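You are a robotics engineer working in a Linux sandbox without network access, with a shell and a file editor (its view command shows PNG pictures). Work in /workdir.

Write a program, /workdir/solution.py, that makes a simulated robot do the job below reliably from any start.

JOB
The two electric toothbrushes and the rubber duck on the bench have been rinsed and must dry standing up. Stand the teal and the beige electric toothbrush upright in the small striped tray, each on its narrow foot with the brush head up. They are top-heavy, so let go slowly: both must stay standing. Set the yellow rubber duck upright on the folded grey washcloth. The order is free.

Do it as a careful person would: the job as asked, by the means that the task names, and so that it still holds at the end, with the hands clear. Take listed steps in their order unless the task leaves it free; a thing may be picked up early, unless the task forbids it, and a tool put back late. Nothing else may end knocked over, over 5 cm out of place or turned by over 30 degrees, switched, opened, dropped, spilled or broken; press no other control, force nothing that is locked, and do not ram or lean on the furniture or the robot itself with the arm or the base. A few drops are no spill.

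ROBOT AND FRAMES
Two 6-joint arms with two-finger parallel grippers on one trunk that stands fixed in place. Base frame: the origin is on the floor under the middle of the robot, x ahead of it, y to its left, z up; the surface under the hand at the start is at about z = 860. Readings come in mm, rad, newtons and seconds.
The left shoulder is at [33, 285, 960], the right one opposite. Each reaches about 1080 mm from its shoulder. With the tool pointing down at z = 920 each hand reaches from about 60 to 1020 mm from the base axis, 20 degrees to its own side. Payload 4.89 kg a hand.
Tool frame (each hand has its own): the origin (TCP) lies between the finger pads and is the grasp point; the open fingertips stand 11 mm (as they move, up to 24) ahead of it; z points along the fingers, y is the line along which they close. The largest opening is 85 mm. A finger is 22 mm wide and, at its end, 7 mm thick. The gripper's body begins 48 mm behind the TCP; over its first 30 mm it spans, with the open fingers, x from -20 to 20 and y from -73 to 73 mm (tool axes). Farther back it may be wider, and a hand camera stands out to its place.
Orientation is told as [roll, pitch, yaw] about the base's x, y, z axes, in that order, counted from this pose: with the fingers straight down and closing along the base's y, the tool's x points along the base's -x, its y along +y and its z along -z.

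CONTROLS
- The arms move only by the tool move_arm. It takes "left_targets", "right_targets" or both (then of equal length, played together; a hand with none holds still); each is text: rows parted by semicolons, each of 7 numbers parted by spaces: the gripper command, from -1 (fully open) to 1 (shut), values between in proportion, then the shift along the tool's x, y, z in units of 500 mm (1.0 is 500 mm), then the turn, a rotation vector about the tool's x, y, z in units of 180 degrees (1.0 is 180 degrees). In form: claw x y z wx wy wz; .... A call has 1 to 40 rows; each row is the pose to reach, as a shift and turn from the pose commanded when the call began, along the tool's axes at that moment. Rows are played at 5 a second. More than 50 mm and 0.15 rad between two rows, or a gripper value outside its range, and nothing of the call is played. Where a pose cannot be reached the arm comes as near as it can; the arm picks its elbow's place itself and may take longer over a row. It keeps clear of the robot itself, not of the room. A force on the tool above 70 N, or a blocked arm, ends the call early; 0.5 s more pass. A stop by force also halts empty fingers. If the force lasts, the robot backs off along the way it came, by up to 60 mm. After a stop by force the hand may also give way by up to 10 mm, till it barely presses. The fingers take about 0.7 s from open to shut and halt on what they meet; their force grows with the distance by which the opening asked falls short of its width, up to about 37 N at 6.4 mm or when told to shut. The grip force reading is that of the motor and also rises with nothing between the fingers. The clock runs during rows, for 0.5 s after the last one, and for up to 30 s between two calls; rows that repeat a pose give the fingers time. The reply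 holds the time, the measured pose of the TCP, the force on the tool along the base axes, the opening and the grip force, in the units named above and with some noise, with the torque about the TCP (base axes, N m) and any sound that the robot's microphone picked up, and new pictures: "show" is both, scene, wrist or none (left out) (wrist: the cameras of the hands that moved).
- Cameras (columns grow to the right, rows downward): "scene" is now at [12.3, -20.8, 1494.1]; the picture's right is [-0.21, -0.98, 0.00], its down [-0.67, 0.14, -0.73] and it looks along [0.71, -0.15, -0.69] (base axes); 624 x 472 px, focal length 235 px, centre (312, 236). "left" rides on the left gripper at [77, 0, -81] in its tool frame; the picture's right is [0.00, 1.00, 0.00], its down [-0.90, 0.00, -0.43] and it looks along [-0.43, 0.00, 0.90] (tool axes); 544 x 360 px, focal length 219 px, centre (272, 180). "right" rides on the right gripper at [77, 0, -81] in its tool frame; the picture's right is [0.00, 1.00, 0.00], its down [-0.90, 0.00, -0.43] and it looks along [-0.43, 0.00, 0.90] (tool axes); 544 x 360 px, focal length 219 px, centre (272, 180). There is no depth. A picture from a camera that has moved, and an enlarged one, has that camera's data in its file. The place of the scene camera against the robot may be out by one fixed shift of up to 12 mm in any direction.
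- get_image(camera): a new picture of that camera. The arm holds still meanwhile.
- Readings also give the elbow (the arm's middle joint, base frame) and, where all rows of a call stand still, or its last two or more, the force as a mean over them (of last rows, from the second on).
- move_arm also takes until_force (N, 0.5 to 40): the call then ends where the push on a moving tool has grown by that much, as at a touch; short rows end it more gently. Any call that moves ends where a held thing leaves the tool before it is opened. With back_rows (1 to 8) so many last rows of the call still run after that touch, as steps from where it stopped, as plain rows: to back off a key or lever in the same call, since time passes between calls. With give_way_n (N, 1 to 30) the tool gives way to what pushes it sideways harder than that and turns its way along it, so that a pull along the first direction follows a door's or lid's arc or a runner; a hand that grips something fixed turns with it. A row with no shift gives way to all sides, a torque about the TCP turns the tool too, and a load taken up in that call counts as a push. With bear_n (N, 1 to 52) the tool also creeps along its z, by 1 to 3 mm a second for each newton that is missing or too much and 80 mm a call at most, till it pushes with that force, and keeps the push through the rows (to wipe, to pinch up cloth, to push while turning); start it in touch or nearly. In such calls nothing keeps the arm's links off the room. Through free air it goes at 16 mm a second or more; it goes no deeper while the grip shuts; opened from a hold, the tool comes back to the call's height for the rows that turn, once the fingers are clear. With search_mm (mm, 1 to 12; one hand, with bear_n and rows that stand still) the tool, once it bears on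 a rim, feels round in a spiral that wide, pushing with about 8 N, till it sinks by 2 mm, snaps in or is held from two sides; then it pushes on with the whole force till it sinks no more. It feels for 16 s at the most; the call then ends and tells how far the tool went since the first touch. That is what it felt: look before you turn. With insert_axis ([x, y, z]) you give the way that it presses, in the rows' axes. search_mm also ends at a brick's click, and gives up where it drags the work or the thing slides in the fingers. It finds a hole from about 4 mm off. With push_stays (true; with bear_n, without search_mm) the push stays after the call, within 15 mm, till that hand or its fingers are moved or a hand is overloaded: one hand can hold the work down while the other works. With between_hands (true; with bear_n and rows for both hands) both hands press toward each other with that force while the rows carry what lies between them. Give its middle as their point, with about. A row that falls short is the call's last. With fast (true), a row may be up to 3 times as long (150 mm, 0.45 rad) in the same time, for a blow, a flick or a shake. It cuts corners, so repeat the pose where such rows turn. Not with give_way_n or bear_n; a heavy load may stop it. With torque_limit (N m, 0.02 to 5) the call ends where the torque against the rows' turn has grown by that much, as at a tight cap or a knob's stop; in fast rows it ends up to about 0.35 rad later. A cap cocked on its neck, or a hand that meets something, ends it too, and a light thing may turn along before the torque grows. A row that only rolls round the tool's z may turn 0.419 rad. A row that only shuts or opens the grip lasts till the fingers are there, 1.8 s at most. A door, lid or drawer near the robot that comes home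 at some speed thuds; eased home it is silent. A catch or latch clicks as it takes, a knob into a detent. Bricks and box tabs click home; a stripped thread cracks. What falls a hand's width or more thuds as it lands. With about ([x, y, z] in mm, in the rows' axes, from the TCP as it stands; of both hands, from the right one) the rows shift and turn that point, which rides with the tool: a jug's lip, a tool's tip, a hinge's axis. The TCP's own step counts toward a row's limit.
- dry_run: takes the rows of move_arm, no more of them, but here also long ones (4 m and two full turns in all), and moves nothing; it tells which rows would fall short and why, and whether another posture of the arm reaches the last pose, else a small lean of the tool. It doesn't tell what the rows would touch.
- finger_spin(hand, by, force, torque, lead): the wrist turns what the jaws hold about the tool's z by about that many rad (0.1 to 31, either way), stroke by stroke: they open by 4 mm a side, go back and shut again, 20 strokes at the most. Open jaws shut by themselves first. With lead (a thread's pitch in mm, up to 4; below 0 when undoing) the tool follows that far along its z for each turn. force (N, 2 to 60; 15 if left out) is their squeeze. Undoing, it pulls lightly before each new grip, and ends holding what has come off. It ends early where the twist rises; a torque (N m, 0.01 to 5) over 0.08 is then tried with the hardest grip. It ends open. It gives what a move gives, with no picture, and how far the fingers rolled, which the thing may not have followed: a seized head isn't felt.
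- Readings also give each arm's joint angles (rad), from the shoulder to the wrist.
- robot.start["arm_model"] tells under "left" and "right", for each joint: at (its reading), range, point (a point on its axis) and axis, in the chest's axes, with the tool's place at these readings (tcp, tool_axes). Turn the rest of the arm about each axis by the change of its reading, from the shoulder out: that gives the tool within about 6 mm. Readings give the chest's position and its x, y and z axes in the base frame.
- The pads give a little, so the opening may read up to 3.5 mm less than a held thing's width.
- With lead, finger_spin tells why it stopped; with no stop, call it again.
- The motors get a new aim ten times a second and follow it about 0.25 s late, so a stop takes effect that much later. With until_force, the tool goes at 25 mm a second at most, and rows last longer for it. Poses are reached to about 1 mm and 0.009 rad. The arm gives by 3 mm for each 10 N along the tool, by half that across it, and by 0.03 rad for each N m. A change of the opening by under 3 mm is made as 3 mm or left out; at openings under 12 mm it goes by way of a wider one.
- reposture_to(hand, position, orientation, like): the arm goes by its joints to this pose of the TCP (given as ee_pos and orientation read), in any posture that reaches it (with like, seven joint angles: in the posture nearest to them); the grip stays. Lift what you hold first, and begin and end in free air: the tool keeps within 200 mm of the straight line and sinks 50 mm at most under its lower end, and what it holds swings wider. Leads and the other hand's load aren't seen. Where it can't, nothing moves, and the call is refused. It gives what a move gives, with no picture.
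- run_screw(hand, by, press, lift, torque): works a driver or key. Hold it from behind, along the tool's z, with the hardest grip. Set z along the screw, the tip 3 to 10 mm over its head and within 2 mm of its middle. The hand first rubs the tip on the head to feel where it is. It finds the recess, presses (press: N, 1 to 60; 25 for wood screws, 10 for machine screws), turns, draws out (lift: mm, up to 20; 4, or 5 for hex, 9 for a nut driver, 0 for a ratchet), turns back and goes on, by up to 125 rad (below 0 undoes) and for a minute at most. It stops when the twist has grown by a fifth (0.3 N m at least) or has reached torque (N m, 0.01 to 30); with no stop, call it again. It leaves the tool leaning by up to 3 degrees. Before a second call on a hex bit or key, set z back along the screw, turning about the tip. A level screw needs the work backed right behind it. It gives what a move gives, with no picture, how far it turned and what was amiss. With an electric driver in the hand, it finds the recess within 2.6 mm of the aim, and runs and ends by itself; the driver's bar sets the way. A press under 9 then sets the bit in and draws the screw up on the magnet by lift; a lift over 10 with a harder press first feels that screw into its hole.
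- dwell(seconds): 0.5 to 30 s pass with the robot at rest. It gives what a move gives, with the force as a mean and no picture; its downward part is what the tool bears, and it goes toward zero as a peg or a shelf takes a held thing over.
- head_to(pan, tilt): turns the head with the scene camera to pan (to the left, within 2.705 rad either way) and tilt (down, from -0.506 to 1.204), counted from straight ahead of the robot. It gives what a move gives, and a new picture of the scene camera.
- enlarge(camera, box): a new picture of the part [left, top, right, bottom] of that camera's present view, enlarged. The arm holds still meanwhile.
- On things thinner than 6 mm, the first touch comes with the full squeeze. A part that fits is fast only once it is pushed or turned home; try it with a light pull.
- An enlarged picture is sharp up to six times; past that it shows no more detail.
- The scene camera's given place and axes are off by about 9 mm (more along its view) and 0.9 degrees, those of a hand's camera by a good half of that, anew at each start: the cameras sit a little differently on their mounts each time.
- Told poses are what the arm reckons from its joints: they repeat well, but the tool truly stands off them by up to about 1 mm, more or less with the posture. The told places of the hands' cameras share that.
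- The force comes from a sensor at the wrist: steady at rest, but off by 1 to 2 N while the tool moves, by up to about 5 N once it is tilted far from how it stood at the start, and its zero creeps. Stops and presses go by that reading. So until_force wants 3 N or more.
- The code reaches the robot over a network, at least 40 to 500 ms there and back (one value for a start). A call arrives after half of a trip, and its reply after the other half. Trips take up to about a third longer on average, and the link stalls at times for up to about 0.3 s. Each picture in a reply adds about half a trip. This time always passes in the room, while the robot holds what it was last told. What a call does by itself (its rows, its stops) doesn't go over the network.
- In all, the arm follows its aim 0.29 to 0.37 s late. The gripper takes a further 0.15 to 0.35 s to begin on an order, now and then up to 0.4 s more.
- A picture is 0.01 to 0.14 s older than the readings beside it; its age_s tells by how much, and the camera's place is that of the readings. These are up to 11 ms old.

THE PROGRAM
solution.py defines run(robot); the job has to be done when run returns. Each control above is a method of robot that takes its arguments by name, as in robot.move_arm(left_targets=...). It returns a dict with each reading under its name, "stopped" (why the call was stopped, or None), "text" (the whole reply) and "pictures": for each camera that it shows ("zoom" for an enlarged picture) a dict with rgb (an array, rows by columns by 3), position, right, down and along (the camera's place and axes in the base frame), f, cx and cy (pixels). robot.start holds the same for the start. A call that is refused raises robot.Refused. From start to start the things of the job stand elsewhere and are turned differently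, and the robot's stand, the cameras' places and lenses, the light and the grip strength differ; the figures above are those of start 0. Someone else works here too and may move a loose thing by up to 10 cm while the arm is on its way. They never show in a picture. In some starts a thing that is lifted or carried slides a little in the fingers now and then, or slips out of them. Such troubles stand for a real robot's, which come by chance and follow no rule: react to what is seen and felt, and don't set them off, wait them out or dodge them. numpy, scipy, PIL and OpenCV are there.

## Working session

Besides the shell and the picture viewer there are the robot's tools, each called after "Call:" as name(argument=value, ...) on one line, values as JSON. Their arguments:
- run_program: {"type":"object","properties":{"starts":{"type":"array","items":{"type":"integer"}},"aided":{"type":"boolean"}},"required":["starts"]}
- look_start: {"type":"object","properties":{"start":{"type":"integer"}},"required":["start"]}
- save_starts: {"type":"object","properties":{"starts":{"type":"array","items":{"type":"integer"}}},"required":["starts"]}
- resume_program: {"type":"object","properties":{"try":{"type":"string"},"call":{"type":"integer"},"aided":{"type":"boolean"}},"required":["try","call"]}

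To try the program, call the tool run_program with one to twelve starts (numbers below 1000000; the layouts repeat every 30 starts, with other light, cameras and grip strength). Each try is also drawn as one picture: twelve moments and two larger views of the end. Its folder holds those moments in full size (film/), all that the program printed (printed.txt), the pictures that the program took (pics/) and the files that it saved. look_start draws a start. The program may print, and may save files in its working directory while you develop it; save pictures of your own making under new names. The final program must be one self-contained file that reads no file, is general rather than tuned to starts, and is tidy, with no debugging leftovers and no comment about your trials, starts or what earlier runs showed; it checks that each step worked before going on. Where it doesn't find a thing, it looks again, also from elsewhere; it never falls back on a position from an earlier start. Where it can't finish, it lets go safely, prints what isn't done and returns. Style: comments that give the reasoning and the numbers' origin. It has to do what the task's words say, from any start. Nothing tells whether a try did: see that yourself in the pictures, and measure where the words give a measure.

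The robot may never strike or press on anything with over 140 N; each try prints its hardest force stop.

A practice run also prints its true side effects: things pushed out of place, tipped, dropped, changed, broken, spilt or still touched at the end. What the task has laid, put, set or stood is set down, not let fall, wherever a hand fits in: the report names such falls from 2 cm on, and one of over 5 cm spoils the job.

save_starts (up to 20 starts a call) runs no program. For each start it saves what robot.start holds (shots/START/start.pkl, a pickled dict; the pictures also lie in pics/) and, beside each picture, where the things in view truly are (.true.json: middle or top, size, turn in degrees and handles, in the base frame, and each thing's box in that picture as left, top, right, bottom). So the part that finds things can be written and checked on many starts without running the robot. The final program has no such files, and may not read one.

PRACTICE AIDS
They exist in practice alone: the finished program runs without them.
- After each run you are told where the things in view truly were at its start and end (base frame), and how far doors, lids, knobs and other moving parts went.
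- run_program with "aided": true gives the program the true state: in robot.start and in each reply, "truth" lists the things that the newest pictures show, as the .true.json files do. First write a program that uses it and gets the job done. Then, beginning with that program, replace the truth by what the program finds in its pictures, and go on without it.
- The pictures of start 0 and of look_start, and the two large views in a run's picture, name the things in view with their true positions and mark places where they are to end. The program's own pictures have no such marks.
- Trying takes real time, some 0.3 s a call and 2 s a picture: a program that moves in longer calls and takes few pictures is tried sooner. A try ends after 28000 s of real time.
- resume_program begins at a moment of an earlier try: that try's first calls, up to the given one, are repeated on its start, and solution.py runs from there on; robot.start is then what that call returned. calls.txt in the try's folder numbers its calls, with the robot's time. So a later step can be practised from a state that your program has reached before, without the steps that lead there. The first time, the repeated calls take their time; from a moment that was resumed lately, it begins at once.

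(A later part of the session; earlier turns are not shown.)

View /workdir/v/a.png

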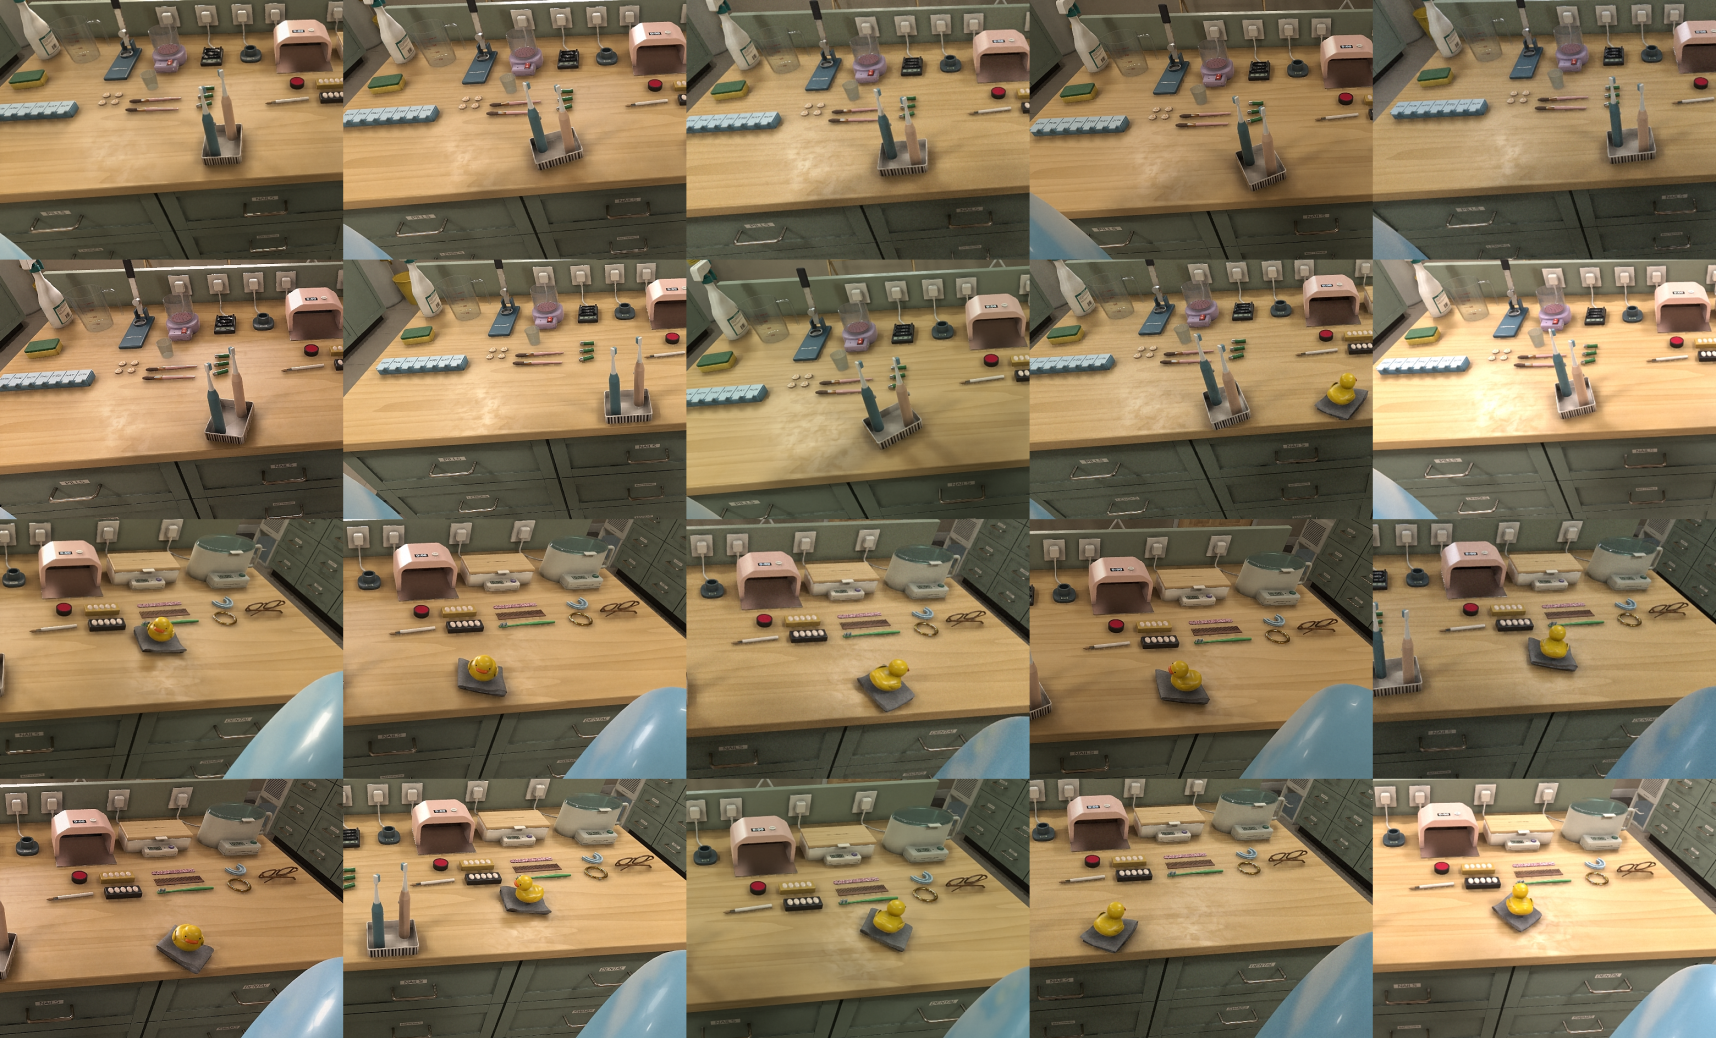

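View /workdir/v/b.png

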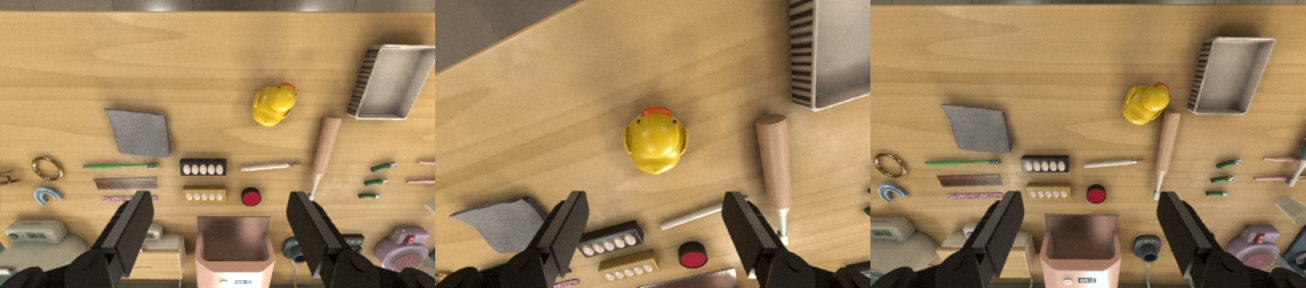

